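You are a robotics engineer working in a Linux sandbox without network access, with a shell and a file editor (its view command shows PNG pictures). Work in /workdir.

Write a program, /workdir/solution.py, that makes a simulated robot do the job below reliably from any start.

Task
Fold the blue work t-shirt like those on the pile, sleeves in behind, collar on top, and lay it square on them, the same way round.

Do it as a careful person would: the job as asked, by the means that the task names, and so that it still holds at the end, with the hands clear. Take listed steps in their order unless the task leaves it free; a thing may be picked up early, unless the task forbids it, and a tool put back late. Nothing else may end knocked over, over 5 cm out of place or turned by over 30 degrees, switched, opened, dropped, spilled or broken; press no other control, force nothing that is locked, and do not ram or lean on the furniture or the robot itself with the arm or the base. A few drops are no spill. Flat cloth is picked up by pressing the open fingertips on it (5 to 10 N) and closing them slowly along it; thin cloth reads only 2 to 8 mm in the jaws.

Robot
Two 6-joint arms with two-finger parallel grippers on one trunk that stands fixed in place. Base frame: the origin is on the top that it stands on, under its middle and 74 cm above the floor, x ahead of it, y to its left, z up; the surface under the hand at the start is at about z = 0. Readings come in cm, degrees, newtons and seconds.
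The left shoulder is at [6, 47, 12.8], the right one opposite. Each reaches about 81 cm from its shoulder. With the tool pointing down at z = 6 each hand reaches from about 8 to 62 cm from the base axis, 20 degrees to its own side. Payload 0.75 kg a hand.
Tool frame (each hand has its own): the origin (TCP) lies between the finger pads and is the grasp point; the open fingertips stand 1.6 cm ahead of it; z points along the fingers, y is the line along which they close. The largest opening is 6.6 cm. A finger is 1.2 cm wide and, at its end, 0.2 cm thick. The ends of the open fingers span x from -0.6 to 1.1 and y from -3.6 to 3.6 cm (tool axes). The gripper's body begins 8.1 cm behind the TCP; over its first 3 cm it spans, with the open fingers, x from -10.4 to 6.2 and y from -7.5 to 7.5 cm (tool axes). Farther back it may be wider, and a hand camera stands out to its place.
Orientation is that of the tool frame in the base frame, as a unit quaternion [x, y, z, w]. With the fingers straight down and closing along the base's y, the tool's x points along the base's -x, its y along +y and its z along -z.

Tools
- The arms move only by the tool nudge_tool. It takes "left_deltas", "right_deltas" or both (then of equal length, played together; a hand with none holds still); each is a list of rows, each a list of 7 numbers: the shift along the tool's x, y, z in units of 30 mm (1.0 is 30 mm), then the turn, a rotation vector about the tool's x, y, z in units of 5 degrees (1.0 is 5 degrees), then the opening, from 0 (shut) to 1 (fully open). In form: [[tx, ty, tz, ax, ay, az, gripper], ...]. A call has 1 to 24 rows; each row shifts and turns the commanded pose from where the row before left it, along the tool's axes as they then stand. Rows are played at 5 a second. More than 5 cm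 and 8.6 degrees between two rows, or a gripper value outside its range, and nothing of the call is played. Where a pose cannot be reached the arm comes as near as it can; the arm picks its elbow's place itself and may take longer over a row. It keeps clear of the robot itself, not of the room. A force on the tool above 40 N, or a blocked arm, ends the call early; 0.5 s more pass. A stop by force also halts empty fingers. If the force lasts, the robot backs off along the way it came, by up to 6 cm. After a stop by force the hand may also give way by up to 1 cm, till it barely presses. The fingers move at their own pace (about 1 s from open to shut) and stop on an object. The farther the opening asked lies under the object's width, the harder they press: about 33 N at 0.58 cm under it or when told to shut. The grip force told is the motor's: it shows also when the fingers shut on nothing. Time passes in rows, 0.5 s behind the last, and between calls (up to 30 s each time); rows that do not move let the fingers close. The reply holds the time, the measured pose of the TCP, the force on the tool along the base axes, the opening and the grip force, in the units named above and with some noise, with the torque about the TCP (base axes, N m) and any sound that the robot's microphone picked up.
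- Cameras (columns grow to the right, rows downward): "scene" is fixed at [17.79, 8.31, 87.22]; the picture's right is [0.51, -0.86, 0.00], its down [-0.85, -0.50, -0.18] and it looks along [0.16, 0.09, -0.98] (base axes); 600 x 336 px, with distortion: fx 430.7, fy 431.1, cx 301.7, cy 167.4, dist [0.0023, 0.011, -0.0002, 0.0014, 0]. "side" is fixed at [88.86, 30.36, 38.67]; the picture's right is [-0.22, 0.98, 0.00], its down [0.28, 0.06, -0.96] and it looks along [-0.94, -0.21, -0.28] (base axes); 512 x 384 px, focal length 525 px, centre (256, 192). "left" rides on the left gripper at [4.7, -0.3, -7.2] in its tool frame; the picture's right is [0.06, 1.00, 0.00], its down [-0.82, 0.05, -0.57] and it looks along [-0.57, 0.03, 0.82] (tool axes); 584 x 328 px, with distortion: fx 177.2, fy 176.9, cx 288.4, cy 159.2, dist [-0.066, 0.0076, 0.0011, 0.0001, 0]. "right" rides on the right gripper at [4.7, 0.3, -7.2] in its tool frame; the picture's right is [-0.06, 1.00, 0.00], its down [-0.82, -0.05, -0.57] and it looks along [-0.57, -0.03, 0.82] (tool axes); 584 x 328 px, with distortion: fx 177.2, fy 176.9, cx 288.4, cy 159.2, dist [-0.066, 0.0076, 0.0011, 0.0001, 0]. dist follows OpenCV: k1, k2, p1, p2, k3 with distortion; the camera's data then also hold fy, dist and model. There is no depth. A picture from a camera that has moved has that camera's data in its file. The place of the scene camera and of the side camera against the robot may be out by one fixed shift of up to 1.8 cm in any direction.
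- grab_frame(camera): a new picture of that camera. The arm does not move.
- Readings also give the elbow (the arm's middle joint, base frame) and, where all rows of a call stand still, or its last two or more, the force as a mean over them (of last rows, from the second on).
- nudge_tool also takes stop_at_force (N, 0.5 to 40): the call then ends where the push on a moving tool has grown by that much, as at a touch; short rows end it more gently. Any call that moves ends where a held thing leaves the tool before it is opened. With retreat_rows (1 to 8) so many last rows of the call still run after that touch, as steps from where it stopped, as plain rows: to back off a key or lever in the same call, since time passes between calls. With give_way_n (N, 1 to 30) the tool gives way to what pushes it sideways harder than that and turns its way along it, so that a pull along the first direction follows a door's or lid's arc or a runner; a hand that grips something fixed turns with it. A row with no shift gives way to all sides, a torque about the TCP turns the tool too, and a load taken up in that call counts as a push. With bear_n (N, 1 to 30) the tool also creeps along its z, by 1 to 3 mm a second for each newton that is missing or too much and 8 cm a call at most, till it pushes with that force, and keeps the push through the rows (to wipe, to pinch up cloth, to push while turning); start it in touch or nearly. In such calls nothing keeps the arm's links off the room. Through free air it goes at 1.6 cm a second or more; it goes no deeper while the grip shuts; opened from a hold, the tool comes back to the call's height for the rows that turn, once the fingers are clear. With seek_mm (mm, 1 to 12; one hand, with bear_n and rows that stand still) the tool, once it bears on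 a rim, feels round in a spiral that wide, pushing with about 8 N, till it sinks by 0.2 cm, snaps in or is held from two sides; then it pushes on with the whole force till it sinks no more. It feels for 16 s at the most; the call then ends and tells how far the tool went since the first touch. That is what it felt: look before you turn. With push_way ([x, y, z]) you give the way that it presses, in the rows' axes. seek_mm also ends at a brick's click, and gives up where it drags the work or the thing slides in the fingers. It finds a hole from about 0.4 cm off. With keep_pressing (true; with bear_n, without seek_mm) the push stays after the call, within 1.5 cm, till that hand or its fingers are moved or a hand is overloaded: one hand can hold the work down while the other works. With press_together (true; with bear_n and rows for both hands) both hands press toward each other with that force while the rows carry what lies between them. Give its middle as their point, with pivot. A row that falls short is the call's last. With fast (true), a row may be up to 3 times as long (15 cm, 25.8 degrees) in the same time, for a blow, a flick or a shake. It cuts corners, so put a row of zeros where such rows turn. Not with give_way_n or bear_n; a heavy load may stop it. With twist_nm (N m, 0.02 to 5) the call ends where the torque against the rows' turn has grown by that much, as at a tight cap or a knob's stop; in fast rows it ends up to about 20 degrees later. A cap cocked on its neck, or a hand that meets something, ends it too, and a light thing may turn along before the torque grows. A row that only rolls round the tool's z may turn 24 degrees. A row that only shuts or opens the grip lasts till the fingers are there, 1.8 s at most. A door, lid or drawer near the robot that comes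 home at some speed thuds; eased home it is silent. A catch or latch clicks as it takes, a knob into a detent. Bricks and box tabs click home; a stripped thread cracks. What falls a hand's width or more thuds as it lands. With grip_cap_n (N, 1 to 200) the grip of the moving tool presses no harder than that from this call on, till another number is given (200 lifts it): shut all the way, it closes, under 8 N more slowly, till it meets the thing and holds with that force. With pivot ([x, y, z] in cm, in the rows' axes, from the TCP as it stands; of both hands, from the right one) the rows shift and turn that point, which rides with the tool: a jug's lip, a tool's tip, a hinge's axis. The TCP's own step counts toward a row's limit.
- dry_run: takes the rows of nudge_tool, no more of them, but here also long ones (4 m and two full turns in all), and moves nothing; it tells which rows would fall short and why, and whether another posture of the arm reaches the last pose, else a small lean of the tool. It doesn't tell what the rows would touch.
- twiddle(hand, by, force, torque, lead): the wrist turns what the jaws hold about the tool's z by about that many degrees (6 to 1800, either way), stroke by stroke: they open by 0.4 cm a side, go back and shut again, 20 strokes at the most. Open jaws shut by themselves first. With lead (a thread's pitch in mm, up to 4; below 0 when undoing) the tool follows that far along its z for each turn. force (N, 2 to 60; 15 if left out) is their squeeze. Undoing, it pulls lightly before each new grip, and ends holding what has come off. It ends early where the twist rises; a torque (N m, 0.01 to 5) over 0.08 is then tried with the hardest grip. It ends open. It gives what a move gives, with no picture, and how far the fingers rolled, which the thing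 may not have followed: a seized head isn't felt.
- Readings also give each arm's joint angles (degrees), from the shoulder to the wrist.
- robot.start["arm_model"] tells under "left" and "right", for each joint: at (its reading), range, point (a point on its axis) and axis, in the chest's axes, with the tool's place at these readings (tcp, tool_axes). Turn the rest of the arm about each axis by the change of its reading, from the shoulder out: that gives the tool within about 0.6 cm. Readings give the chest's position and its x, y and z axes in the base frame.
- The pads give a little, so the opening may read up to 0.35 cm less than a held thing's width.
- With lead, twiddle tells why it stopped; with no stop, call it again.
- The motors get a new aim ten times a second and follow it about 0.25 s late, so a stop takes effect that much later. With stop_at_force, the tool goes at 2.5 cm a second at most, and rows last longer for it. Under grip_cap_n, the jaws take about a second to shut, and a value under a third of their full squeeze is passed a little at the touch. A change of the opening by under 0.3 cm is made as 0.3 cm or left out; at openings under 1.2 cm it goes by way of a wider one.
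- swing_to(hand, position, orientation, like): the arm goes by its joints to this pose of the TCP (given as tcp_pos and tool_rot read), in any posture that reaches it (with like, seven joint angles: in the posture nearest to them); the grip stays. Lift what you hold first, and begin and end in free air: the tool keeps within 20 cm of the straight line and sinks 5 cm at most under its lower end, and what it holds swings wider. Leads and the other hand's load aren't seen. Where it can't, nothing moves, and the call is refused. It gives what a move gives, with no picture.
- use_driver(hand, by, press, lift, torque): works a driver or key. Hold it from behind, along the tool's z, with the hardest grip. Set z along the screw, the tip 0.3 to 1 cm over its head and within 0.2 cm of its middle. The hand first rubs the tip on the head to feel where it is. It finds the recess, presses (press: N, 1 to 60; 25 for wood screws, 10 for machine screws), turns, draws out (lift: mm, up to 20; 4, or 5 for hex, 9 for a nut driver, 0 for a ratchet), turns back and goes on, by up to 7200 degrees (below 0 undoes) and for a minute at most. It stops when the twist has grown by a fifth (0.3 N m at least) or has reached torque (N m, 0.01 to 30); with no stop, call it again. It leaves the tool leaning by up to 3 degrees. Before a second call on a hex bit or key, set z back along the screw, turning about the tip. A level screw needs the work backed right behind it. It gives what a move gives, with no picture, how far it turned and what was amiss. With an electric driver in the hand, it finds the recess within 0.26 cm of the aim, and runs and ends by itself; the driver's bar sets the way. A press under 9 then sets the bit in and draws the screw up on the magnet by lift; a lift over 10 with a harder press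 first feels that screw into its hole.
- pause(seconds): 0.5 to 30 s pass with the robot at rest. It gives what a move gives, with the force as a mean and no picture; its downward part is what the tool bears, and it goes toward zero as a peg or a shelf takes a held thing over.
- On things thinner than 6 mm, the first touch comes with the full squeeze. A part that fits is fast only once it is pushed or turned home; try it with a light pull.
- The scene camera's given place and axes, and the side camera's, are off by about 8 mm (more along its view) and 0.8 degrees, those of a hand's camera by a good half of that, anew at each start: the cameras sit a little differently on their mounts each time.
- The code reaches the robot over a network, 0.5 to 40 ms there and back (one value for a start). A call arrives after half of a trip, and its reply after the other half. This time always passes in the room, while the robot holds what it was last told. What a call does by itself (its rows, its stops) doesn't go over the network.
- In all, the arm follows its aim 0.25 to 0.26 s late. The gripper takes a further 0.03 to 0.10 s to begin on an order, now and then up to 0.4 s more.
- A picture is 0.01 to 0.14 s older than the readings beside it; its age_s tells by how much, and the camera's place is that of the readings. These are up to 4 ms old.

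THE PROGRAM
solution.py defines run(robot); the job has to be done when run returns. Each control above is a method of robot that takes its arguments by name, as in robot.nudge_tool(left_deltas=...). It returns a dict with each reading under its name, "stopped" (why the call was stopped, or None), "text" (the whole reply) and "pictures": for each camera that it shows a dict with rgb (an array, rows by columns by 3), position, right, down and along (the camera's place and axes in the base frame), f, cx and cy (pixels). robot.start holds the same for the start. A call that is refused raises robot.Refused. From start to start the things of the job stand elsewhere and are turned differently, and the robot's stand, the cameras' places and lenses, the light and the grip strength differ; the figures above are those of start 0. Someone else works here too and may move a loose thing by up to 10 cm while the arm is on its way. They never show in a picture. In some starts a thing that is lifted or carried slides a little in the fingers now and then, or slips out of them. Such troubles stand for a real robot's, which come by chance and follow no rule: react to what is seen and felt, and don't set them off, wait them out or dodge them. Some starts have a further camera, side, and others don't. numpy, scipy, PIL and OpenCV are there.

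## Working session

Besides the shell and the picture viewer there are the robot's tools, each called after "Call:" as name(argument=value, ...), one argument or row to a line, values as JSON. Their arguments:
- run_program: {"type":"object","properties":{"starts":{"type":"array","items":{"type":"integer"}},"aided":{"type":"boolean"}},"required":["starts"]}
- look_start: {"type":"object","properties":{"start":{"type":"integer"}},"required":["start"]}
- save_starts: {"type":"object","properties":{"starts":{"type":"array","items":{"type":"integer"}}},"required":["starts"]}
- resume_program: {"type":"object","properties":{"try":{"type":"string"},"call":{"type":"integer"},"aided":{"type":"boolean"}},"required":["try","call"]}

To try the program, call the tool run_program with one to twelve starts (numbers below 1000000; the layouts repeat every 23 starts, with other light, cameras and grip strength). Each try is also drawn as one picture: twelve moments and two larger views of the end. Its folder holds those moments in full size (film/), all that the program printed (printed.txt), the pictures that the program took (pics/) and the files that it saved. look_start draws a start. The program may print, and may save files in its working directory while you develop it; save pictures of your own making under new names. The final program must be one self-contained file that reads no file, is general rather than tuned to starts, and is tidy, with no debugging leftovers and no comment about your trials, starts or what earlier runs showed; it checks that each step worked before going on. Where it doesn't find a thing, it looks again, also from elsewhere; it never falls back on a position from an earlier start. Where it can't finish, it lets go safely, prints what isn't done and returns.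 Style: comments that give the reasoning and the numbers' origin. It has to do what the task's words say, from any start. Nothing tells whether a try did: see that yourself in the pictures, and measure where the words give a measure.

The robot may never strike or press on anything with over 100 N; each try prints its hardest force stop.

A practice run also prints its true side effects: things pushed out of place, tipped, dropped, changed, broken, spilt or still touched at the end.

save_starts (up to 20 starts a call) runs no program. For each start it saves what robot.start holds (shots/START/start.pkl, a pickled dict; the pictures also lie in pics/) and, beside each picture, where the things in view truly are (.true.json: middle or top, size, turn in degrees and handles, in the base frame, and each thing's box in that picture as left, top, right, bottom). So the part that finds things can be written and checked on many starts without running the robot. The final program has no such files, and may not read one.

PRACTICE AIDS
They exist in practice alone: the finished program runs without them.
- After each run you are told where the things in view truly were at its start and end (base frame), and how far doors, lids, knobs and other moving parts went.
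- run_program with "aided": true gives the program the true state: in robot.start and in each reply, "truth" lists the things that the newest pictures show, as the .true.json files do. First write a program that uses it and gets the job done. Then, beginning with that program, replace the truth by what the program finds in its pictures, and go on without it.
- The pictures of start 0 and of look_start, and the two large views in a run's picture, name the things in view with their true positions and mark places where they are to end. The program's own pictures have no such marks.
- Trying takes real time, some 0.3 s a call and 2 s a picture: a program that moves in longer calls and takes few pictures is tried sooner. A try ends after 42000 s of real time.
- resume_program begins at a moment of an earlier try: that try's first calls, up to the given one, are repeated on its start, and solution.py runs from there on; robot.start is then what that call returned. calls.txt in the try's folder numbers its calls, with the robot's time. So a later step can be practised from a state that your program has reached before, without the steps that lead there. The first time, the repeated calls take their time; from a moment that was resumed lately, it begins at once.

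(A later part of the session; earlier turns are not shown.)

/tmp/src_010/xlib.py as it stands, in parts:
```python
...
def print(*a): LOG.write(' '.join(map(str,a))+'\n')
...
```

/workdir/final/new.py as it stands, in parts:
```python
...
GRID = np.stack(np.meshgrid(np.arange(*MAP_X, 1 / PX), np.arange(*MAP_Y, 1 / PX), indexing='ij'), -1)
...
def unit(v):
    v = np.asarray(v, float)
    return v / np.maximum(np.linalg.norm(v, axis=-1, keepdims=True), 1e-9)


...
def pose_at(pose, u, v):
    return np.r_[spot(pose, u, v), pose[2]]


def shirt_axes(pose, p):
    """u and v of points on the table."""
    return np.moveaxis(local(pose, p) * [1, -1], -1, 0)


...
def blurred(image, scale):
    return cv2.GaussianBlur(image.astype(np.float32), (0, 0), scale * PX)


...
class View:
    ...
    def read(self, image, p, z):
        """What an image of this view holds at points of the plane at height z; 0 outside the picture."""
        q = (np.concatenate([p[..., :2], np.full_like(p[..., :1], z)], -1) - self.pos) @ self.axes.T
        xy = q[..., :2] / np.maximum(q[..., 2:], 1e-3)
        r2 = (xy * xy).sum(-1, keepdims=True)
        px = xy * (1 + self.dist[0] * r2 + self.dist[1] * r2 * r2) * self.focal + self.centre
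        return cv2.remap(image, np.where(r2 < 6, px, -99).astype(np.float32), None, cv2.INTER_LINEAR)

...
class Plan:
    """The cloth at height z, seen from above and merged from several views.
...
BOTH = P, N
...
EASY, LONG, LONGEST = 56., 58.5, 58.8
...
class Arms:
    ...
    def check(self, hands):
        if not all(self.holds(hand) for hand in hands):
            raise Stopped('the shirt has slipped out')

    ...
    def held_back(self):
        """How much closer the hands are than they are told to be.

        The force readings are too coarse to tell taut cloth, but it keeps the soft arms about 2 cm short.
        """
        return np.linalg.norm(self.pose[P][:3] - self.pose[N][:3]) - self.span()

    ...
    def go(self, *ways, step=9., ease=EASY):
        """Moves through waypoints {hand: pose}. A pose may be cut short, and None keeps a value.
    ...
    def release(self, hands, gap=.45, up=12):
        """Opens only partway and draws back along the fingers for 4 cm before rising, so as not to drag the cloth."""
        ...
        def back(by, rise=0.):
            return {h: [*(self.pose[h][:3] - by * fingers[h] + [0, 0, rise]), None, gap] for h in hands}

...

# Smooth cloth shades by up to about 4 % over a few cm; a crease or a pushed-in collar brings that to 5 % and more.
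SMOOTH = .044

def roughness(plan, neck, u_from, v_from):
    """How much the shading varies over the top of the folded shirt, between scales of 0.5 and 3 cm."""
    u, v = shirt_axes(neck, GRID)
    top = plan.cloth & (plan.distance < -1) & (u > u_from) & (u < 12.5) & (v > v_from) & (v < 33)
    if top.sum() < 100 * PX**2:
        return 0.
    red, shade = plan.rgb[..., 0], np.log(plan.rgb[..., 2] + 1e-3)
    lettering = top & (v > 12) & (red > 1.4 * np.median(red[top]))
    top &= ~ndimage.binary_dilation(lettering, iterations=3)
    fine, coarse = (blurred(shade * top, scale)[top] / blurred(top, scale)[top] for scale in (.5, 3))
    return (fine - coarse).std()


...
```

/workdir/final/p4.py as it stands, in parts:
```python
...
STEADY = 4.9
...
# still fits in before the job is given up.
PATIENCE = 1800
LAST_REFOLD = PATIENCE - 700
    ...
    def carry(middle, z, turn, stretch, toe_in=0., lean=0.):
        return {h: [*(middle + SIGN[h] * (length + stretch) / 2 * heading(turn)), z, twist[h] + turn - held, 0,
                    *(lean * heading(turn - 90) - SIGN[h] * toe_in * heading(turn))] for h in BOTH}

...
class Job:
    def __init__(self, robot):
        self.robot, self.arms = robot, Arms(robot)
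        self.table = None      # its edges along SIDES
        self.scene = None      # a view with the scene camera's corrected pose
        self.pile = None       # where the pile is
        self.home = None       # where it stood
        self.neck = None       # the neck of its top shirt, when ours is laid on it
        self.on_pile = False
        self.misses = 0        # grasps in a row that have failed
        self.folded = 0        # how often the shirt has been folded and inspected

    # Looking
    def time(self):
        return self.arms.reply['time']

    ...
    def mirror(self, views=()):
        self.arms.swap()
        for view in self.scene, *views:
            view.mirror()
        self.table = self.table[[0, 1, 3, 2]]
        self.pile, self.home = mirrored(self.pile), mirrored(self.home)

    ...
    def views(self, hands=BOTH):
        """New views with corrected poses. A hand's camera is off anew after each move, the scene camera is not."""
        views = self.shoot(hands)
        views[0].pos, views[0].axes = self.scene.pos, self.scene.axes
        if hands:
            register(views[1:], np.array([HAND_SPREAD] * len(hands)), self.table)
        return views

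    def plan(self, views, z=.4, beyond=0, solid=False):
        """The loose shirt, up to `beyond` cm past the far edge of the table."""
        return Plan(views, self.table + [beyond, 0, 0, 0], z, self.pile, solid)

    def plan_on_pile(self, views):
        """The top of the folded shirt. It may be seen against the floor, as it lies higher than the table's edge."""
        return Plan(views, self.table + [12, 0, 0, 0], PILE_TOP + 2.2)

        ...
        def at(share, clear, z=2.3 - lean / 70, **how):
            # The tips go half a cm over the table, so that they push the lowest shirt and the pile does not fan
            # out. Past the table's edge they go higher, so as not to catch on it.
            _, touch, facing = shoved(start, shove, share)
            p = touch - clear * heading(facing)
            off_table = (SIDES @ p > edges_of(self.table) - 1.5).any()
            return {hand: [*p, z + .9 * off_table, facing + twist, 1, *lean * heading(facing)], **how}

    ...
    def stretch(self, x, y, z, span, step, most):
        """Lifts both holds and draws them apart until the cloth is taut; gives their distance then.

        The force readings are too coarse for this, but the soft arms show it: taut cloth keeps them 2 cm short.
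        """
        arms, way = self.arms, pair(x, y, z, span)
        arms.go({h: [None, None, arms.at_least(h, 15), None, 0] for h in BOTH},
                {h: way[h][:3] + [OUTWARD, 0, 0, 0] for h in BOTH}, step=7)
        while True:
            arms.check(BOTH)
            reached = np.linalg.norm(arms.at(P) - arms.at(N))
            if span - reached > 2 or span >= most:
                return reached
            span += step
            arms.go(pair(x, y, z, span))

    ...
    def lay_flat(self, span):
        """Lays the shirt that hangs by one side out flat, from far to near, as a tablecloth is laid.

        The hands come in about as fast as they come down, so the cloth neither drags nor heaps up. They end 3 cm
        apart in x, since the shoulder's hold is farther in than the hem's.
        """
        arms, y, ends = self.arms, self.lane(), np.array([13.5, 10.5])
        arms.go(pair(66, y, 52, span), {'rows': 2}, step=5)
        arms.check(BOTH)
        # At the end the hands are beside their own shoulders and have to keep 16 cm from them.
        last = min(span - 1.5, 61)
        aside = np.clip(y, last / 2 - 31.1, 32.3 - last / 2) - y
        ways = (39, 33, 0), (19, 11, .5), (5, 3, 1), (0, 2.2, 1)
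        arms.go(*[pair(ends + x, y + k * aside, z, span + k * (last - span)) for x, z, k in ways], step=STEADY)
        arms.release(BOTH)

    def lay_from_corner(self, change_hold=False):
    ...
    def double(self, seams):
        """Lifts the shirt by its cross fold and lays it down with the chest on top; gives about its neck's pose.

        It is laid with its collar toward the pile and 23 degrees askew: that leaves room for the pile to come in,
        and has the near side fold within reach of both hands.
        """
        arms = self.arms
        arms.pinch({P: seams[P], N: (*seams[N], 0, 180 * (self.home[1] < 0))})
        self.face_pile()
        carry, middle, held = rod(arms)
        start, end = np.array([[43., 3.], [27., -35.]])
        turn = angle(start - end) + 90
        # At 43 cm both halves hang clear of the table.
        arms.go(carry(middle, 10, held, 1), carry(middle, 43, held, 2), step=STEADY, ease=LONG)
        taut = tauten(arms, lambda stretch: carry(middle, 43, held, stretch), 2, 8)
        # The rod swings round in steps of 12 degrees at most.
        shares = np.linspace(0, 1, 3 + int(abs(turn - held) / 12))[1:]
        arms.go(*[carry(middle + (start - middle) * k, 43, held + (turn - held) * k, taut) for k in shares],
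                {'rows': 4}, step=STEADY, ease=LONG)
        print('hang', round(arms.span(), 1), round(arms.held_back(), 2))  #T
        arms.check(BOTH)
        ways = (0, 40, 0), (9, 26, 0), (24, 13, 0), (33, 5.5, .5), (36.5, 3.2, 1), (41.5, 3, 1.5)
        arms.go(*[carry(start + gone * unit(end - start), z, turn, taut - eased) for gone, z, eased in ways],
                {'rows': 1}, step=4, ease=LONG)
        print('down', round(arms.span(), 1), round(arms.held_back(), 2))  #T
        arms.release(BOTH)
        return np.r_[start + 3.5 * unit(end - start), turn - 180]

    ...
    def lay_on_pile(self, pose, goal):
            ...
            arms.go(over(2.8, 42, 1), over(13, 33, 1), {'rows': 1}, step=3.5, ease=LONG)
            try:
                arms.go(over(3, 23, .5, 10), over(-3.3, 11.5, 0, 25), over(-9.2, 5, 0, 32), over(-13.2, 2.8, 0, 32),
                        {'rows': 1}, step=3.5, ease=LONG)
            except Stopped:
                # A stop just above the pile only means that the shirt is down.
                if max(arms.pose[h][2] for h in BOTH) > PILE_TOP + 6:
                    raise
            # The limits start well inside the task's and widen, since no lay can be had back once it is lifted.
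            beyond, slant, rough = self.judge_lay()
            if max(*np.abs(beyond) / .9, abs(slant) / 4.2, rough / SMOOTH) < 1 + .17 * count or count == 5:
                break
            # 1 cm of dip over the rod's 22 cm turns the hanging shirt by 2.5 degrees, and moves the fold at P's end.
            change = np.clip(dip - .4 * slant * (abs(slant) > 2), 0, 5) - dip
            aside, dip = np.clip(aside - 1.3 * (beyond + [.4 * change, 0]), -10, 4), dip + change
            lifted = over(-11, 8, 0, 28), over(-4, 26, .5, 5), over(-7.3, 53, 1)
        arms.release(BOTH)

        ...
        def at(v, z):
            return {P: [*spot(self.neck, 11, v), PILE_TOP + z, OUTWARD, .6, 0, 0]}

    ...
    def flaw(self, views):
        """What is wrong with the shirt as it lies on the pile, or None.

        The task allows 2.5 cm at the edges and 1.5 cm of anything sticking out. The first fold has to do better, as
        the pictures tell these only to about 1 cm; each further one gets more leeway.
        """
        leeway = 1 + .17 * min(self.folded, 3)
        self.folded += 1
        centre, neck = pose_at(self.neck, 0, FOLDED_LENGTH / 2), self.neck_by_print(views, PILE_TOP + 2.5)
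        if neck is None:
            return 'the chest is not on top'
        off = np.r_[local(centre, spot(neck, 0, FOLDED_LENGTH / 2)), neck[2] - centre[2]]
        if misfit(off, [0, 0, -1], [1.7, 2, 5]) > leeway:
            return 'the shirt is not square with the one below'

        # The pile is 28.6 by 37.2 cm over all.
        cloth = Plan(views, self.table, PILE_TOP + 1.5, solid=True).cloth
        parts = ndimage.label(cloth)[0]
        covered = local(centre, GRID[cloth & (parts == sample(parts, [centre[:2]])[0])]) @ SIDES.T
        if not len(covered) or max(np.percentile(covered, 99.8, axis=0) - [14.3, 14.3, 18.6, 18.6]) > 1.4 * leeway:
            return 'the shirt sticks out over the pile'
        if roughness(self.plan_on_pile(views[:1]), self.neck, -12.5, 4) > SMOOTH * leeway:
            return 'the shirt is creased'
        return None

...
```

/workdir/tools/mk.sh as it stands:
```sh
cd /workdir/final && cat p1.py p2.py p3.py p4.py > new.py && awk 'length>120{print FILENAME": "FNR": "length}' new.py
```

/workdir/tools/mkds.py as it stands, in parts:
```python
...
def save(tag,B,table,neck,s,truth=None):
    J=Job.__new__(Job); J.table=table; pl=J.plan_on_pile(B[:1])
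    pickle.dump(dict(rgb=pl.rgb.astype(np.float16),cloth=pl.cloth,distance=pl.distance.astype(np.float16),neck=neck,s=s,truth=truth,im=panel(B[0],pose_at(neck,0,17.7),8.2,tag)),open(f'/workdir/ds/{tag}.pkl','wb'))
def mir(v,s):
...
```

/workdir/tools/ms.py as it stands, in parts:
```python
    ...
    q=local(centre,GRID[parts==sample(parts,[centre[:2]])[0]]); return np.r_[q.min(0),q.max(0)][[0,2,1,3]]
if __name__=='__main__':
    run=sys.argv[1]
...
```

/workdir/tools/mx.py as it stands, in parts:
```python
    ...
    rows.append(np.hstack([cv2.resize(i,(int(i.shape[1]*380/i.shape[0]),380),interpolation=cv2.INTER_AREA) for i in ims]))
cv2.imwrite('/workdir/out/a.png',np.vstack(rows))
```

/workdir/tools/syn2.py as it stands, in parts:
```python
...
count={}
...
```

```bash
cd /workdir && cat /tmp/m1.txt /tmp/m2.txt | cut -c1-700; cat > tools/mt.py <<'EOF'
from ms import *
def load(f):
    d=pickle.load(open(f,'rb')); p=Plan.__new__(Plan); p.rgb=d['rgb'].astype(np.float32); p.cloth=d['cloth']; p.distance=d['distance'].astype(np.float32); return p,d
def metrics(plan,neck,u_from=-12.5,v_from=4):
    u, v = shirt_axes(neck, GRID)
    top = plan.cloth & (plan.distance < -1) & (u > u_from) & (u < 12.5) & (v > v_from) & (v < 33)
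    red, shade = plan.rgb[..., 0], np.log(plan.rgb[..., 2] + 1e-3)
    lettering = top & (v > 12) & (red > 1.4 * np.median(red[top]))
    top &= ~ndimage.binary_dilation(lettering, iterations=3)
    B=lambda im,s:blurred(im*top,s)/np.maximum(blurred(top,s),1e-3)
    dev=(B(shade,.5)-B(shade,3))*top
    worst=np.sqrt(blurred(dev**2,2.5).max())
    return dev[top].std(),worst,dev
if __name__=='__main__':
    out=[]
    for f in sorted(glob.glob('/workdir/ds/*.pkl')):
        p,d=load(f); a,b,dev=metrics(p,d['neck']); im=d['im']; m=np.median(im[120:330,70:270,0]); im=np.clip(im*(200/m),0,255).astype(np.uint8)
        im=cv2.resize(im[25:-15,15:-15],None,fx=.66,fy=.66,interpolation=cv2.INTER_AREA)
        cv2.putText(im,f'{os.path.basename(f)[:-4]} {a*1e3:.0f} {b*1e3:.0f}',(3,12),0,.5,(0,0,200),1); out.append((b,im))
    out.sort(key=lambda o:o[0]); ims=[o[1] for o in out]
    while len(ims)%9: ims.append(ims[0]*0)
    cv2.imwrite('/workdir/out/a.png',np.vstack([np.hstack(ims[i:i+9]) for i in range(0,len(ims),9)]))
EOF
cd tools; python mt.py
```

```text
69 done; 71 done; 76 done; 81 done; 86 done; 87 done; 102 done; 106 done; 108 done; 112 done; 113 done; 126 done; 96 done; 96 done; 97 done; 116 done; 116 done; 117 done; 118 done; 119 done; 121 done; 121 done; 122 done; 122 done; 123 done; 124 done; 128 done; 134 done; 137 done; 153 done; 
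```

View /workdir/out/a.png

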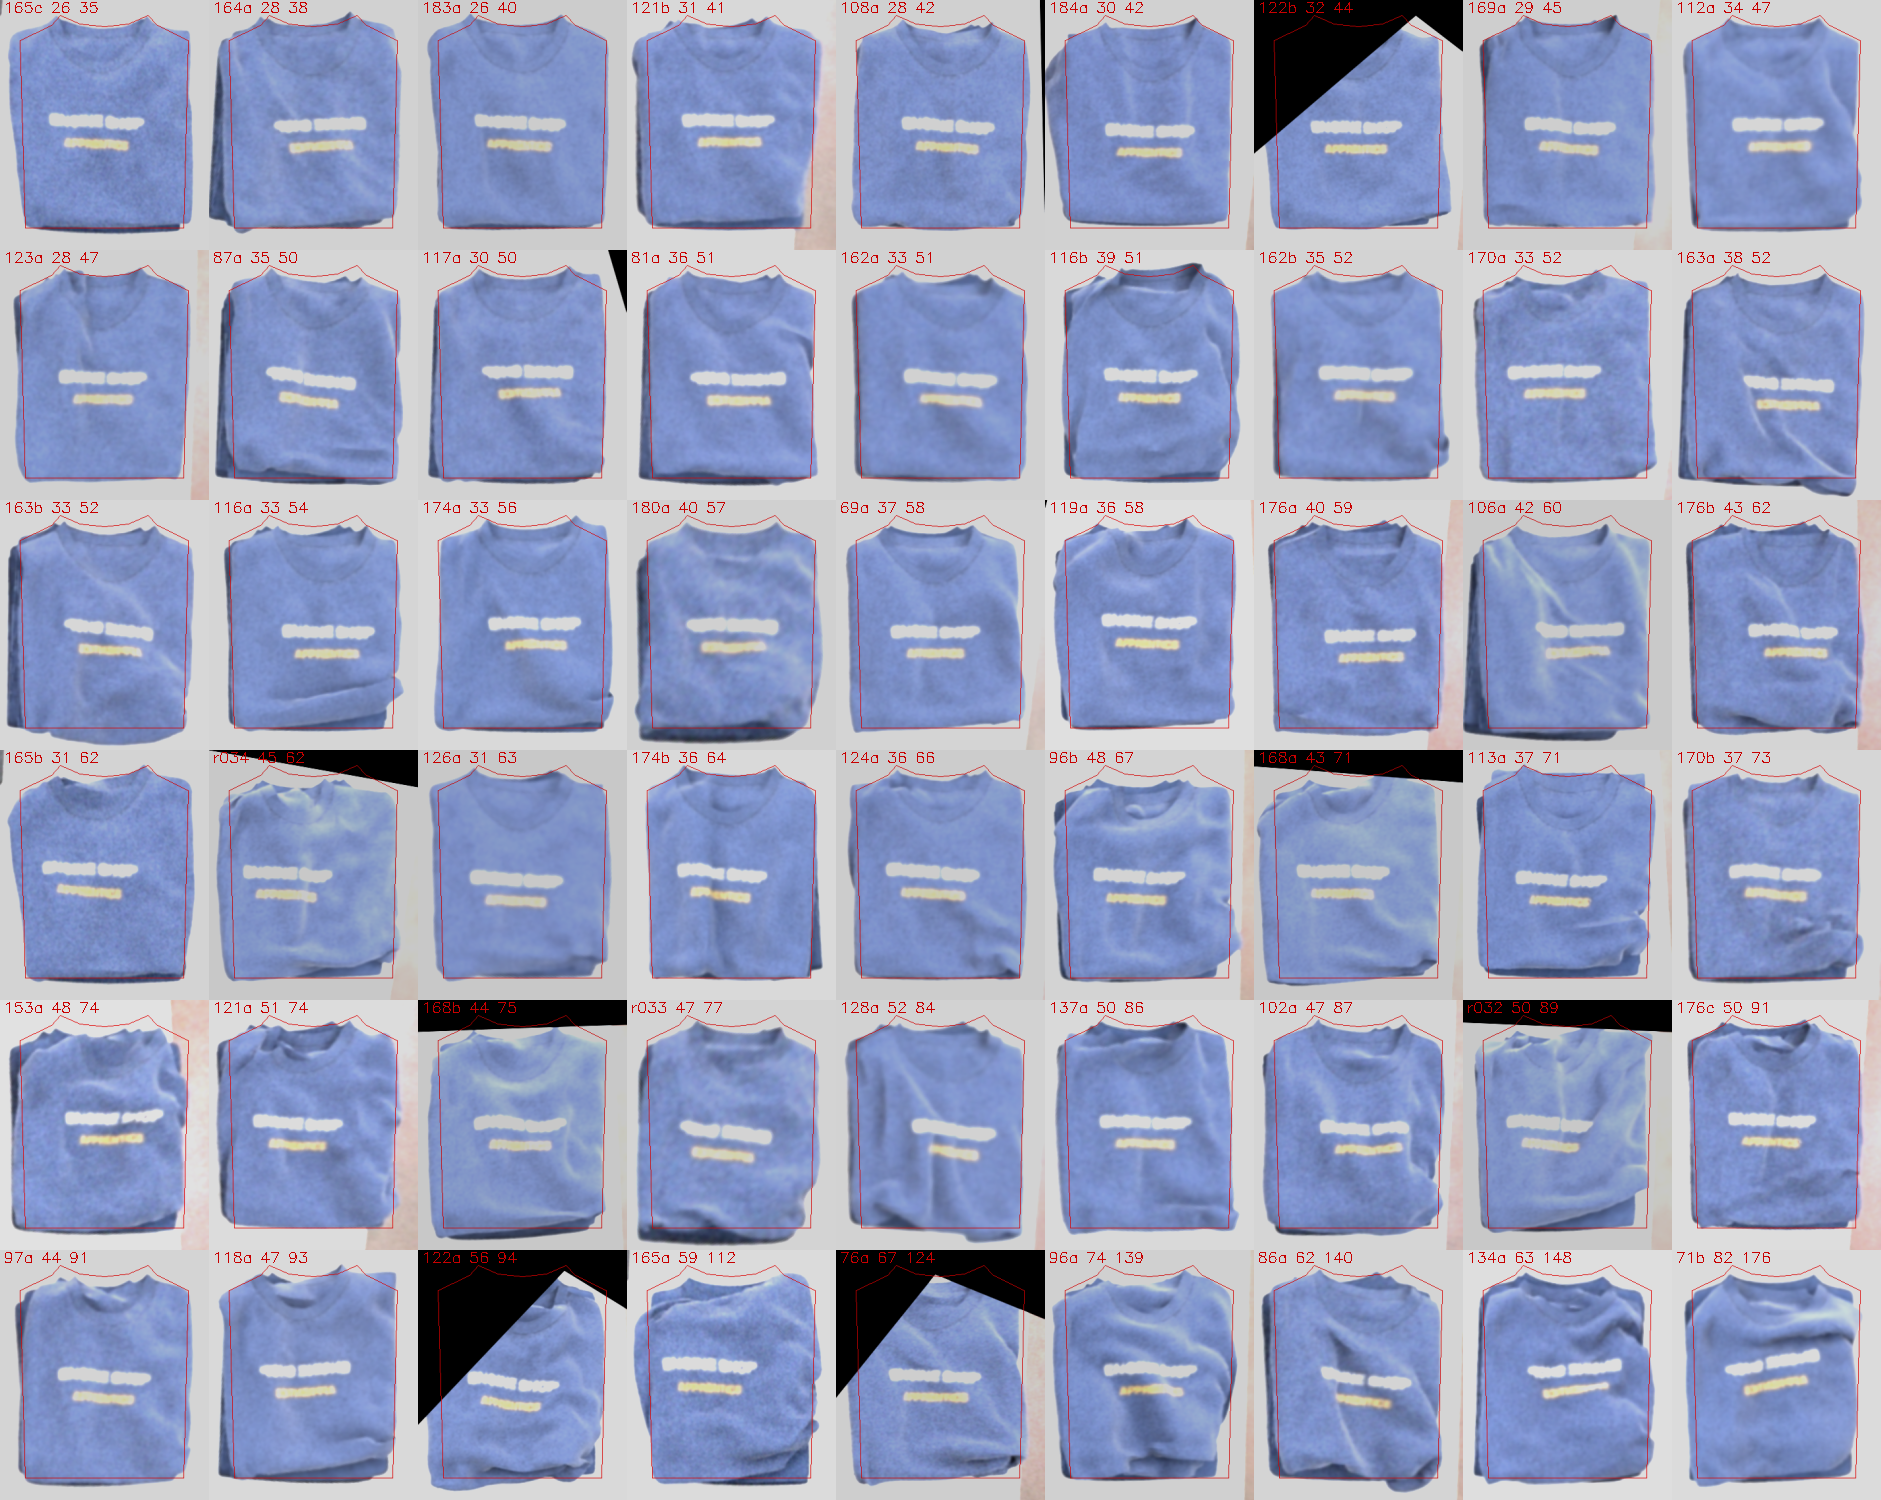

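```bash
cd /workdir/tools && cat > mu.py <<'EOF'
from mt import *
import re
Rs={}
for f in sorted(glob.glob('/workdir/out/d031_*.pkl')):
    tag=f.split('_')[-1][:-4]; st=tag[:-1]; R=Rs[st]=Rs.get(st) or Run('031',st); d=pickle.load(open(f,'rb'))
    J=Job.__new__(Job); J.table=R.table[[0,1,3,2]] if d['s']<0 else R.table; o=[]
    for i in range(d['k']+1,d['j']):
        v=R.views(i)
        if d['s']<0: v[0].mirror()
        a,b,_=metrics(J.plan_on_pile(v),d['neck'],-6,9); o.append(f'{a*1e3:.0f}/{b*1e3:.0f}')
    p,dd=load(f'/workdir/ds/{tag}.pkl'); print(tag,' '.join(o),'=>',round(metrics(p,dd['neck'])[1]*1e3))
EOF
cat > mv.py <<'EOF'
from mt import *
import re
X=[]
for d in sorted(glob.glob('/workdir/keep/02[589]_*')):
    run,st=os.path.basename(d).split('_start'); lines=open(d+'/log.txt').read().split('\n'); n=-1
    for i,l in enumerate(lines):
        if not re.match(r'  # (\d+) ready',l): continue
        n+=1; f=f'/workdir/ds/{st}{"abcde"[n]}.pkl'
        if not os.path.exists(f): continue
        hb=[]; low=0
        for x in lines[i+1:i+40]:
            if x.startswith('t='):
                h=re.findall(r'([PN])(\[.*?\]) t\d+ e(\[.*?\]) F(\[.*?\]) o([\d.]+)',x)
                if len(h)==2 and (hb or eval(h[0][1])[2]>40):
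                    c=[np.array(eval(q[1])[:3]) for q in h]; e=[np.array(eval(q[2])) for q in h]
                    span=np.linalg.norm(c[0]-c[1]); hb.append(span-np.linalg.norm(c[0]+e[0]-c[1]-e[1]))
                    if len(hb)==4: break
                elif not hb: low+=1
        p,dd=load(f); X.append([metrics(p,dd['neck'])[1]*1e3,np.mean(hb[:3]),span,low])
X=np.array(sorted(X)); print(X.round(1).T.tolist()); from scipy.stats import spearmanr; print(spearmanr(X)[0][0].round(2))
for d in sorted(glob.glob('/workdir/keep/029_*')):
    tw=re.findall(r'^t=([\d.]+) w=(\d+)',open(d+'/log.txt').read(),re.M); print(tw[len(tw)//2],tw[-1],end=' ')
EOF
(python mu.py > /tmp/m1.txt 2>&1 & python mv.py > /tmp/m2.txt 2>&1; wait); cat /tmp/m1.txt /tmp/m2.txt
```

```text
162a 31/45 38/59 => 51
162b 37/55 => 52
163a 46/62 45/62 => 52
163b 40/56 => 52
164a 32/51 => 38
165a 62/97 74/146 64/127 59/112 => 112
165b 21/26 => 62
165c 23/31 => 35
168a 34/44 38/46 => 71
168b 69/106 39/45 => 75
169a 22/29 27/36 => 45
170a 38/72 28/36 => 52
170b 52/77 81/131 40/64 => 73
174a 42/69 => 56
174b 37/72 33/53 => 64
176a 46/68 49/80 => 59
176b 34/45 39/60 => 62
176c 77/148 59/98 51/81 => 91
180a 32/42 => 57
183a 46/81 31/42 => 40
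184a 87/125 65/118 34/47 => 42
[[40.7, 42.2, 43.5, 46.7, 47.4, 49.8, 50.4, 51.0, 51.2, 53.5, 57.8, 58.0, 59.9, 62.7, 65.9, 67.2, 71.0, 73.9, 74.1, 83.7, 86.1, 86.8, 91.3, 92.9, 94.2, 123.8, 139.4, 139.7, 147.6, 175.9], [1.3, -0.2, 0.6, 0.8, -0.2, 0.3, 0.8, 0.5, 0.6, 0.5, 0.0, 0.1, 0.3, 0.7, 1.0, 0.0, 0.8, 1.1, 0.4, 0.2, 0.5, 1.3, 0.5, 0.4, 0.8, 0.5, -0.2, -0.8, 1.6, -0.2], [24.9, 22.6, 23.3, 24.8, 23.3, 24.2, 25.0, 23.7, 23.6, 24.8, 26.4, 23.4, 26.1, 24.6, 23.4, 23.0, 25.7, 21.1, 22.6, 25.8, 23.2, 24.4, 23.1, 23.3, 22.7, 26.0, 24.4, 24.3, 23.7, 22.3], [1.0, 3.0, 1.0, 1.0, 3.0, 1.0, 1.0, 1.0, 1.0, 1.0, 2.0, 1.0, 3.0, 3.0, 1.0, 5.0, 1.0, 5.0, 3.0, 1.0, 3.0, 1.0, 1.0, 1.0, 7.0, 1.0, 1.0, 1.0, 1.0, 3.0]]
[ 1.   -0.13 -0.16  0.07]
('421.8', '5846') ('825.5', '8998') ('123.1', '3286') ('237.6', '4105') ('192.3', '4173') ('405.4', '6108') ('120.5', '3524') ('259.4', '4592') ('375.3', '5994') ('733.4', '8707') ('339.5', '5039') ('635.6', '7375') ('114.4', '3324') ('274.4', '4857') ('95.3', '2850') ('224.2', '4340') ('398.2', '6087') ('736.9', '8698') ('126.3', '3323') ('256.9', '4737') ('176.3', '4137') ('365.2', '5791') ('342.1', '5648') ('711.0', '8353') 
```

```bash
cd /workdir && cp bak/final_031/p4.py final/p4.py && python - <<'EOF'
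def sub(s,a,b):
    assert s.count(a)==1,a
    return s.replace(a,b)
p='final/p3.py'; s=open(p).read()
s=sub(s,'''# Smooth cloth shades by up to about 4 % over a few cm; a crease or a pushed-in collar brings that to 5 % and more.
SMOOTH = .044''','''# The mottled weave and the layers below shade smooth cloth by 4 to 6 %; a ridge, a tuck or a pushed-in collar by more.
SMOOTH = .06''')
s=sub(s,'''    """How much the shading varies over the top of the folded shirt, between scales of 0.5 and 3 cm."""
''','''    """How much the shading varies, between scales of 0.5 and 3 cm, in the worst patch of the folded shirt's top.

    A patch is about 6 cm wide, since one crease would be lost in a mean over the whole top. An edge that lies more
    than the allowed 2.5 cm short of the pile's casts its shade into this area, and so counts as well.
    """
''')
s=sub(s,'''    fine, coarse = (blurred(shade * top, scale)[top] / blurred(top, scale)[top] for scale in (.5, 3))
    return (fine - coarse).std()''','''    fine, coarse = (blurred(shade * top, scale) / np.maximum(blurred(top, scale), 1e-3) for scale in (.5, 3))
    return np.sqrt(blurred(top * (fine - coarse)**2, 2.5).max())''')
open(p,'w').write(s)

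p='final/p4.py'; s=open(p).read()
s=sub(s,'PATIENCE = 1800','PATIENCE = 2000')
s=sub(s,"        self.folded = 0        # how often the shirt has been folded and inspected\n","")
s=sub(s,'''gives their distance then.

        The force readings are too coarse for this, but the soft arms show it: taut cloth keeps them 2 cm short.
        """''','''gives their distance then."""''')
s=sub(s,'''            reached = np.linalg.norm(arms.at(P) - arms.at(N))
            if span - reached > 2 or span >= most:
                return reached
''','''            if arms.held_back() > 2 or span >= most:
                return arms.span()
''')
old=s[s.index("        # At 43 cm both halves hang clear"):s.index("        arms.release(BOTH)\n        return np.r_[start + 3.5")]
s=sub(s,old,'''        # At 43 cm both halves hang clear of the table. Wrinkles between the pinches can leave up to 6 cm of slack,
        # which would be laid down as an arched ridge. So the hands part until the fold begins to hold them back.
        taut = 2
        arms.go(carry(middle, 10, held, 1), carry(middle, 43, held, taut), step=STEADY, ease=LONG)
        while arms.held_back() < 1.3 and taut < 8:
            arms.check(BOTH)
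            taut += 1
            arms.go(carry(middle, 43, held, taut), ease=LONG)
        # The rod swings round in steps of 12 degrees at most.
        shares = np.linspace(0, 1, 3 + int(abs(turn - held) / 12))[1:]
        arms.go(*[carry(middle + (start - middle) * k, 43, held + (turn - held) * k, taut) for k in shares],
                {'rows': 4}, step=STEADY, ease=LONG)
        arms.check(BOTH)
        # The pull is eased near the table, so that the cloth does not spring from the opening jaws.
        ways = (0, 40, 0), (9, 26, 0), (24, 13, 0), (33, 5.5, .5), (36.5, 3.2, 1), (41.5, 3, 1.5)
        arms.go(*[carry(start + gone * unit(end - start), z, turn, taut - eased) for gone, z, eased in ways],
                {'rows': 1}, step=4, ease=LONG)
''')
old=s[s.index("        The task allows 2.5 cm at the edges"):s.index("        centre, neck = pose_at(self.neck")]
s=sub(s,old,'''        The task allows 2.5 cm at the edges and 1.5 cm of anything sticking out. The print has to do a little better
        than that, and 5.5 degrees askew move a corner by 2.2 cm.
        """
''')
s=sub(s,"[1.7, 2, 5]) > leeway:","[2.2, 2, 5.5]) > 1:")
s=sub(s,"> 1.4 * leeway:","> 1.5:")
s=sub(s,'''        if roughness(self.plan_on_pile(views[:1]), self.neck, -12.5, 4) > SMOOTH * leeway:''','''        # The less time is left to do better, the more a faint crease is put up with.
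        leeway = 1 + .2 * min(self.time() / LAST_REFOLD, 1)**3
        if roughness(self.plan_on_pile(views[:1]), self.neck, -12.5, 4) > SMOOTH * leeway:''')
s=sub(s,'''            # The limits start well inside the task's and widen, since no lay can be had back once it is lifted.
''','''            # The limits start well inside the task's and widen, since no lay can be had back once it is lifted.
            # Patting will take out a tenth of the roughness.
''')
s=sub(s,"rough / SMOOTH) < 1 + .17","\x2e9 * rough / SMOOTH) < 1 + .17")
open(p,'w').write(s)
EOF
sh tools/mk.sh; cp final/new.py solution.py; cp solution.py bak/solution_035.py; python tools/unused.py; diff bak/solution_030.py solution.py; grep -c "#T" solution.py
cd tools; python - <<'EOF'
from mt import *
sys.path.insert(0,'/workdir'); import solution as S
for t in '183a','174b','170b':
    p,d=load(f'/workdir/ds/{t}.pkl'); print(t,round(float(S.roughness(p,d['neck'],-12.5,4)),3))
EOF
cd ..; timeout 400 python tools/syn2.py 1 /workdir/solution.py 2>&1 | tail -6
```

```text
never used: ['_', '__init__', 'run']
undefined: set()
attrs undefined: set()
612a613,622
>     def span(self):
>         return np.linalg.norm(self.at(P) - self.at(N))
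> 
>     def held_back(self):
>         """How much closer the hands are than they are told to be.
> 
>         The force readings are too coarse to tell taut cloth, but it keeps the soft arms about 2 cm short.
>         """
>         return np.linalg.norm(self.pose[P][:3] - self.pose[N][:3]) - self.span()
> 
974,975c984,985
< # Smooth cloth shades by up to about 4 % over a few cm; a crease or a pushed-in collar brings that to 5 % and more.
< SMOOTH = .044
---
> # The mottled weave and the layers below shade smooth cloth by 4 to 6 %; a ridge, a tuck or a pushed-in collar by more.
> SMOOTH = .06
979c989,993
<     """How much the shading varies over the top of the folded shirt, between scales of 0.5 and 3 cm."""
---
>     """How much the shading varies, between scales of 0.5 and 3 cm, in the worst patch of the folded shirt's top.
> 
>     A patch is about 6 cm wide, since one crease would be lost in a mean over the whole top. An edge that lies more
>     than the allowed 2.5 cm short of the pile's casts its shade into this area, and so counts as well.
>     """
987,988c1001,1002
<     fine, coarse = (blurred(shade * top, scale)[top] / blurred(top, scale)[top] for scale in (.5, 3))
<     return (fine - coarse).std()
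---
>     fine, coarse = (blurred(shade * top, scale) / np.maximum(blurred(top, scale), 1e-3) for scale in (.5, 3))
>     return np.sqrt(blurred(top * (fine - coarse)**2, 2.5).max())
1003c1017
< PATIENCE = 1800
---
> PATIENCE = 2000
1035d1048
<         self.folded = 0        # how often the shirt has been folded and inspected
1208,1211c1221
<         """Lifts both holds and draws them apart until the cloth is taut; gives their distance then.
< 
<         The force readings are too coarse for this, but the soft arms show it: taut cloth keeps them 2 cm short.
<         """
---
>         """Lifts both holds and draws them apart until the cloth is taut; gives their distance then."""
1217,1219c1227,1228
<             reached = np.linalg.norm(arms.at(P) - arms.at(N))
<             if span - reached > 2 or span >= most:
<                 return reached
---
>             if arms.held_back() > 2 or span >= most:
>                 return arms.span()
1434,1437c1443,1454
<         # At 43 cm both halves hang clear of the table. The rod swings round in steps of 12 degrees at most.
<         shares = np.linspace(0, 1, 3 + int(abs(turn - held) / 12))
<         swing = [carry(middle + (start - middle) * k, 43, held + (turn - held) * k, 2) for k in shares]
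<         arms.go(carry(middle, 10, held, 1), *swing, {'rows': 4}, step=STEADY, ease=LONG)
---
>         # At 43 cm both halves hang clear of the table. Wrinkles between the pinches can leave up to 6 cm of slack,
>         # which would be laid down as an arched ridge. So the hands part until the fold begins to hold them back.
>         taut = 2
>         arms.go(carry(middle, 10, held, 1), carry(middle, 43, held, taut), step=STEADY, ease=LONG)
>         while arms.held_back() < 1.3 and taut < 8:
>             arms.check(BOTH)
>             taut += 1
>             arms.go(carry(middle, 43, held, taut), ease=LONG)
>         # The rod swings round in steps of 12 degrees at most.
>         shares = np.linspace(0, 1, 3 + int(abs(turn - held) / 12))[1:]
>         arms.go(*[carry(middle + (start - middle) * k, 43, held + (turn - held) * k, taut) for k in shares],
>                 {'rows': 4}, step=STEADY, ease=LONG)
1439,1440c1456,1458
<         ways = (0, 40, 2), (9, 26, 2), (24, 13, 2), (33, 5.5, 1.5), (36.5, 3.2, 1), (41.5, 3, .5)
<         arms.go(*[carry(start + gone * unit(end - start), z, turn, stretch) for gone, z, stretch in ways],
---
>         # The pull is eased near the table, so that the cloth does not spring from the opening jaws.
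>         ways = (0, 40, 0), (9, 26, 0), (24, 13, 0), (33, 5.5, .5), (36.5, 3.2, 1), (41.5, 3, 1.5)
>         arms.go(*[carry(start + gone * unit(end - start), z, turn, taut - eased) for gone, z, eased in ways],
1565a1584
>             # Patting will take out a tenth of the roughness.
1567c1586
<             if max(*np.abs(beyond) / .9, abs(slant) / 4.2, rough / SMOOTH) < 1 + .17 * count or count == 5:
---
>             if max(*np.abs(beyond) / .9, abs(slant) / 4.2, .9 * rough / SMOOTH) < 1 + .17 * count or count == 5:
1587,1588c1606,1607
<         The task allows 2.5 cm at the edges and 1.5 cm of anything sticking out. The first fold has to do better, as
<         the pictures tell these only to about 1 cm; each further one gets more leeway.
---
>         The task allows 2.5 cm at the edges and 1.5 cm of anything sticking out. The print has to do a little better
>         than that, and 5.5 degrees askew move a corner by 2.2 cm.
1590,1591d1608
<         leeway = 1 + .17 * min(self.folded, 3)
<         self.folded += 1
1596c1613
<         if misfit(off, [0, 0, -1], [1.7, 2, 5]) > leeway:
---
>         if misfit(off, [0, 0, -1], [2.2, 2, 5.5]) > 1:
1603c1620
<         if not len(covered) or max(np.percentile(covered, 99.8, axis=0) - [14.3, 14.3, 18.6, 18.6]) > 1.4 * leeway:
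---
>         if not len(covered) or max(np.percentile(covered, 99.8, axis=0) - [14.3, 14.3, 18.6, 18.6]) > 1.5:
1604a1622,1623
>         # The less time is left to do better, the more a faint crease is put up with.
>         leeway = 1 + .2 * min(self.time() / LAST_REFOLD, 1)**3
0
183a 0.04
174b 0.064
170b 0.073
push_pile 1 3; take_corner 1 15; take_tail 1 20; find_shoulder 1 40; free_tip 1 44; take_tail 2 53; find_shoulder 2 74; free_tip 2 77; take_tail 3 79; take_tail 4 97; find_shoulder 3 116; hang_by_side 1 120; change_sides 1 129; lay_flat 1 134; hang_by_side 2 144; change_sides 2 154; hang_by_side 3 162; lay_flat 2 170; double 1 180; push_pile 2 209; push_pile 3 220; push_pile 4 226; push_pile 5 236; lay_on_pile 1 299; judge_lay 1 311; judge_lay 2 321; judge_lay 3 332; judge_lay 4 342; judge_lay 5 352; pat 1 354; flaw 1 365; Beginning again after 365 s: the shirt sticks out over the pile
recover 1 365; take_off_pile 1 367; put_down 1 371; push_pile 6 381; push_pile 7 389; push_pile 8 400; take_corner 2 413; take_tail 5 418; find_shoulder 4 438; hang_by_side 4 442; lay_flat 3 451; double 2 461; push_pile 9 485; push_pile 10 494; push_pile 11 505; lay_on_pile 2 568; judge_lay 6 580; judge_lay 7 591; judge_lay 8 601; judge_lay 9 611; judge_lay 10 622; pat 2 624; flaw 2 635; push_pile 12 635; push_pile 13 643; 
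END 653.7 [31.87493123 24.12247808 74.00121519] [33.1, 23.7, 4.9] 82.0
```

Call:
run_program(
  starts=[186,188,190,191,193,195,197,199,203,204],
)

```text
start 186: the program ran to its end; ended at 488 s after 249 calls; force stops 0; side effects: none; picture: runs/035_start186/film.png
truly, at the start (base frame, cm): blue work t-shirt middle [21.3, 22.8, 4.4], its own corners (two of the hem, then the upper outer ends) [[23.9, 29.3, 0.1], [13.4, 11.1, 0.9], [13.3, 21.4, 0.1], [16.2, 24.1, 0.1]], the middle of its top edge [11.5, 20.5, 0.1], 14% lying open; folded blue t-shirt middle [30.1, -15.1, 4.9], turned -106.0 degrees; folded blue t-shirt middle [31.2, -14.7, 2.9], turned -105.0 degrees; folded blue t-shirt middle [30.5, -14.8, 0.9], turned -108.0 degrees
truly, at the end (base frame, cm): blue work t-shirt middle [29.9, -15.2, 7.1], its own corners (two of the hem, then the upper outer ends) [[43.4, -13.3, 6.5], [41.6, -24.3, 6.3], [35.6, -26.1, 8.2], [33.6, -18.8, 6.0]], the middle of its top edge [48.7, -16.3, 6.1], 30% lying open
Beginning again after 197 s: the shirt is creased

start 188: the program ran to its end; ended at 1528 s after 709 calls; force stops 3, the hardest at 41 N; side effects: none; picture: runs/035_start188/film.png
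truly, at the start (base frame, cm): blue work t-shirt middle [40.3, 4.9, 4.4], its own corners (two of the hem, then the upper outer ends) [[41.0, -2.0, 0.1], [41.9, 19.0, 0.8], [46.7, 9.9, 0.1], [45.4, 6.1, 0.1]], the middle of its top edge [47.9, 11.5, 0.1], 14% lying open
truly, at the end (base frame, cm): blue work t-shirt middle [38.9, 53.4, 7.1], its own corners (two of the hem, then the upper outer ends) [[24.9, 49.6, 6.0], [23.1, 62.3, 6.1], [34.7, 51.4, 6.0], [32.1, 51.6, 6.0]], the middle of its top edge [22.2, 54.3, 6.3], 29% lying open; folded blue t-shirt middle [38.7, 53.0, 4.9], turned 86.0 degrees; folded blue t-shirt middle [36.7, 53.7, 2.9], turned 85.0 degrees; folded blue t-shirt middle [37.3, 54.1, 0.9], turned 84.0 degrees
Beginning again after 279 s: stopped in row 19 (left hand): the held thing left the tool; the commanded pose is now the measured one
Beginning again after 746 s: the shirt sticks out over the pile
Beginning again after 1081 s: the shirt sticks out over the pile
Beginning again after 1200 s: the pinch is empty
Beginning again after 1250 s: the pinch is empty
Beginning again after 1324 s: stopped in row 1 (left hand): the held thing left the tool; the commanded pose is now the measured one
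The shirt is not folded neatly on the pile: the shirt is not square with the one below

start 190: the program ran to its end; ended at 1683 s after 853 calls; force stops 2, the hardest at 65 N; side effects: none; picture: runs/035_start190/film.png
truly, at the start (base frame, cm): blue work t-shirt middle [27.3, 21.1, 4.4], its own corners (two of the hem, then the upper outer ends) [[23.9, 15.0, 0.1], [36.7, 31.7, 0.8], [35.4, 21.5, 0.1], [32.2, 19.2, 0.1]], the middle of its top edge [37.3, 22.1, 0.1], 14% lying open
truly, at the end (base frame, cm): blue work t-shirt middle [33.1, 71.5, 7.1], its own corners (two of the hem, then the upper outer ends) [[20.3, 66.8, 6.0], [18.8, 78.7, 6.8], [31.5, 69.0, 6.0], [27.2, 72.7, 6.7]], the middle of its top edge [15.4, 72.1, 6.0], 29% lying open; folded blue t-shirt middle [31.9, 71.9, 4.9], turned 87.0 degrees; folded blue t-shirt middle [30.5, 70.8, 2.9], turned 89.0 degrees
Beginning again after 176 s: the shirt is creased
Beginning again after 426 s: the shirt is not square with the one below
Beginning again after 874 s: the shirt is creased
Beginning again after 1249 s: the shirt is creased
The shirt is not folded neatly on the pile: the shirt is creased
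A push on the pile broke off: stopped in row 5 (left hand): the force on the tool passed its limit at 65 N (the readings are from after the stop); the commanded pose is now the measured one
A push on the pile broke off: stopped in row 6 (left hand): the force on the tool passed its limit at 63 N (the readings are from after the stop); the commanded pose is now the measured one

start 191: the program ran to its end; ended at 944 s after 570 calls; force stops 0; side effects: work tee on the floor; picture: runs/035_start191/film.png
truly, at the start (base frame, cm): blue work t-shirt middle [35.7, -14.6, 4.4], its own corners (two of the hem, then the upper outer ends) [[37.1, -21.4, 0.1], [35.9, -0.4, 0.8], [41.6, -9.0, 0.1], [40.7, -12.8, 0.1]], the middle of its top edge [42.7, -7.3, 0.1], 14% lying open; folded blue t-shirt middle [35.5, 34.5, 4.9], turned 102.0 degrees; folded blue t-shirt middle [34.7, 33.7, 2.9], turned 103.0 degrees; folded blue t-shirt middle [35.1, 34.1, 0.9], turned 100.0 degrees
truly, at the end (base frame, cm): blue work t-shirt middle [63.9, -14.5, -71.5], its own corners (two of the hem, then the upper outer ends) [[58.4, 11.6, -73.8], [52.6, -26.7, -72.8], [70.5, -33.3, -73.9], [66.8, -27.4, -73.8]], the middle of its top edge [74.1, -2.2, -73.8], 23% lying open; folded blue t-shirt middle [35.5, 32.8, 4.9], turned 108.0 degrees; folded blue t-shirt middle [34.5, 33.8, 2.9], turned 105.0 degrees; folded blue t-shirt middle [34.9, 34.0, 0.9], turned 102.0 degrees
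Beginning again after 198 s: the cross fold is out of place
Beginning again after 728 s: the shirt is not square with the one below
Beginning again after 858 s: stopped in row 3 (right hand): the held thing left the tool; the commanded pose is now the measured one
Beginning again after 864 s: no corner of the shirt is in reach
Beginning again after 867 s: no corner of the shirt is in reach
Beginning again after 870 s: no corner of the shirt is in reach
Beginning again after 873 s: no corner of the shirt is in reach
Beginning again after 876 s: no corner of the shirt is in reach
Beginning again after 879 s: no corner of the shirt is in reach
Beginning again after 882 s: no corner of the shirt is in reach
Beginning again after 884 s: no corner of the shirt is in reach
Beginning again after 887 s: no corner of the shirt is in reach
Beginning again after 890 s: no corner of the shirt is in reach
Beginning again after 893 s: no corner of the shirt is in reach
Beginning again after 896 s: no corner of the shirt is in reach
Beginning again after 899 s: no corner of the shirt is in reach
Beginning again after 902 s: no corner of the shirt is in reach
Beginning again after 904 s: no corner of the shirt is in reach
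Beginning again after 907 s: no corner of the shirt is in reach
Beginning again after 910 s: no corner of the shirt is in reach
Beginning again after 913 s: no corner of the shirt is in reach
Beginning again after 916 s: no corner of the shirt is in reach
Beginning again after 918 s: no corner of the shirt is in reach
Beginning again after 921 s: no corner of the shirt is in reach
The shirt is not folded neatly on the pile: no corner of the shirt is in reach

start 193: the program ran to its end; ended at 464 s after 243 calls; force stops 0; side effects: none; picture: runs/035_start193/film.png
truly, at the start (base frame, cm): blue work t-shirt middle [36.6, -12.4, 4.4], its own corners (two of the hem, then the upper outer ends) [[37.0, -19.4, 0.1], [39.0, 1.5, 0.8], [43.3, -7.8, 0.1], [41.8, -11.5, 0.1]], the middle of its top edge [44.7, -6.3, 0.1], 14% lying open; folded blue t-shirt middle [30.0, 20.6, 4.9], turned 73.0 degrees; folded blue t-shirt middle [28.9, 20.1, 2.9], turned 74.0 degrees; folded blue t-shirt middle [29.7, 20.3, 0.9], turned 72.0 degrees
truly, at the end (base frame, cm): blue work t-shirt middle [31.2, 19.0, 7.1], its own corners (two of the hem, then the upper outer ends) [[16.6, 20.5, 6.0], [21.5, 29.2, 6.0], [26.5, 17.5, 6.0], [25.2, 22.3, 6.7]], the middle of its top edge [14.7, 26.5, 6.1], 29% lying open
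Beginning again after 137 s: the cross fold is out of place

start 195: the program ran to its end; ended at 288 s after 158 calls; force stops 0; side effects: none; picture: runs/035_start195/film.png
truly, at the start (base frame, cm): blue work t-shirt middle [38.2, -12.9, 4.4], its own corners (two of the hem, then the upper outer ends) [[39.4, -19.8, 0.1], [39.0, 1.2, 0.8], [44.3, -7.5, 0.1], [43.3, -11.3, 0.1]], the middle of its top edge [45.5, -5.9, 0.1], 13% lying open; folded blue t-shirt middle [28.6, 17.7, 4.9], turned 85.0 degrees; folded blue t-shirt middle [27.4, 17.6, 2.9], turned 86.0 degrees; folded blue t-shirt middle [28.1, 18.5, 0.9], turned 83.0 degrees
truly, at the end (base frame, cm): blue work t-shirt middle [30.3, 15.9, 7.1], its own corners (two of the hem, then the upper outer ends) [[14.5, 13.3, 6.0], [17.5, 23.5, 6.0], [29.6, 12.3, 6.0], [22.9, 17.7, 6.1]], the middle of its top edge [13.6, 19.3, 6.1], 28% lying open

start 197: the program ran to its end; ended at 248 s after 125 calls; force stops 0; side effects: none; picture: runs/035_start197/film.png
truly, at the start (base frame, cm): blue work t-shirt middle [40.6, -16.0, 4.4], its own corners (two of the hem, then the upper outer ends) [[41.9, -22.9, 0.1], [41.3, -1.9, 0.9], [46.7, -10.6, 0.1], [45.7, -14.4, 0.1]], the middle of its top edge [47.8, -8.9, 0.1], 14% lying open; folded blue t-shirt middle [34.8, 21.8, 4.9], turned 102.0 degrees; folded blue t-shirt middle [34.1, 21.0, 2.9], turned 103.0 degrees; folded blue t-shirt middle [34.4, 21.5, 0.9], turned 101.0 degrees
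truly, at the end (base frame, cm): blue work t-shirt middle [35.3, 20.5, 7.0], its own corners (two of the hem, then the upper outer ends) [[22.8, 10.4, 6.0], [23.8, 18.8, 6.1], [31.0, 14.9, 6.0], [30.6, 17.4, 6.8]], the middle of its top edge [17.1, 16.2, 6.1], 30% lying open

start 199: the program ran to its end; ended at 298 s after 160 calls; force stops 0; side effects: none; picture: runs/035_start199/film.png
truly, at the start (base frame, cm): blue work t-shirt middle [36.2, -24.2, 4.4], its own corners (two of the hem, then the upper outer ends) [[37.8, -31.0, 0.1], [36.1, -10.0, 0.8], [42.0, -18.5, 0.1], [41.2, -22.3, 0.1]], the middle of its top edge [43.0, -16.8, 0.1], 14% lying open; folded blue t-shirt middle [30.6, 16.7, 4.9], turned 99.0 degrees; folded blue t-shirt middle [29.7, 15.5, 2.9], turned 100.0 degrees; folded blue t-shirt middle [30.1, 15.9, 0.9], turned 97.0 degrees
truly, at the end (base frame, cm): blue work t-shirt middle [32.7, 16.5, 7.0], its own corners (two of the hem, then the upper outer ends) [[21.2, 10.5, 6.0], [16.6, 20.7, 6.4], [29.0, 13.3, 6.0], [25.7, 14.5, 6.6]], the middle of its top edge [14.7, 12.8, 6.1], 30% lying open

start 203: the program ran to its end; ended at 734 s after 377 calls; force stops 0; side effects: none; picture: runs/035_start203/film.png
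truly, at the start (base frame, cm): blue work t-shirt middle [23.8, 19.5, 4.4], its own corners (two of the hem, then the upper outer ends) [[27.2, 25.6, 0.1], [14.3, 9.0, 0.8], [15.7, 19.2, 0.1], [18.9, 21.5, 0.1]], the middle of its top edge [13.8, 18.6, 0.1], 14% lying open; folded blue t-shirt middle [27.6, -17.6, 4.9], turned -92.0 degrees; folded blue t-shirt middle [28.9, -17.0, 2.9], turned -91.0 degrees; folded blue t-shirt middle [28.3, -18.0, 0.9], turned -93.0 degrees
truly, at the end (base frame, cm): blue work t-shirt middle [25.7, -18.4, 7.2], its own corners (two of the hem, then the upper outer ends) [[36.1, -19.5, 6.7], [33.6, -26.5, 7.7], [29.5, -18.0, 7.2], [32.1, -21.5, 6.0]], the middle of its top edge [43.8, -16.0, 6.1], 29% lying open
Beginning again after 292 s: the shirt is not square with the one below
Beginning again after 398 s: stopped in row 4 (right hand): the held thing left the tool; the commanded pose is now the measured one

start 204: the program ran to its end; ended at 468 s after 252 calls; force stops 1, the hardest at 40 N; side effects: none; picture: runs/035_start204/film.png
truly, at the start (base frame, cm): blue work t-shirt middle [32.1, -16.7, 4.4], its own corners (two of the hem, then the upper outer ends) [[32.5, -23.7, 0.1], [34.6, -2.8, 0.8], [38.9, -12.1, 0.1], [37.3, -15.8, 0.1]], the middle of its top edge [40.2, -10.6, 0.1], 14% lying open; folded blue t-shirt middle [30.8, 23.6, 4.9], turned 102.0 degrees; folded blue t-shirt middle [30.1, 22.8, 2.9], turned 103.0 degrees; folded blue t-shirt middle [30.4, 23.2, 0.9], turned 101.0 degrees
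truly, at the end (base frame, cm): blue work t-shirt middle [31.0, 23.1, 7.2], its own corners (two of the hem, then the upper outer ends) [[20.3, 16.1, 6.0], [16.5, 24.5, 6.0], [26.6, 20.5, 6.0], [25.6, 11.0, 6.9]], the middle of its top edge [13.0, 19.2, 6.1], 29% lying open; folded blue t-shirt middle [29.9, 23.1, 4.9], turned 102.0 degrees
A push on the pile broke off: stopped in row 5 (left hand): the force on the tool passed its limit at 40 N (the readings are from after the stop); the commanded pose is now the measured one
```

```bash
cd /workdir && cp -r runs/035_* keep/ && ls keep | grep -c ^035
```

```text
10
```

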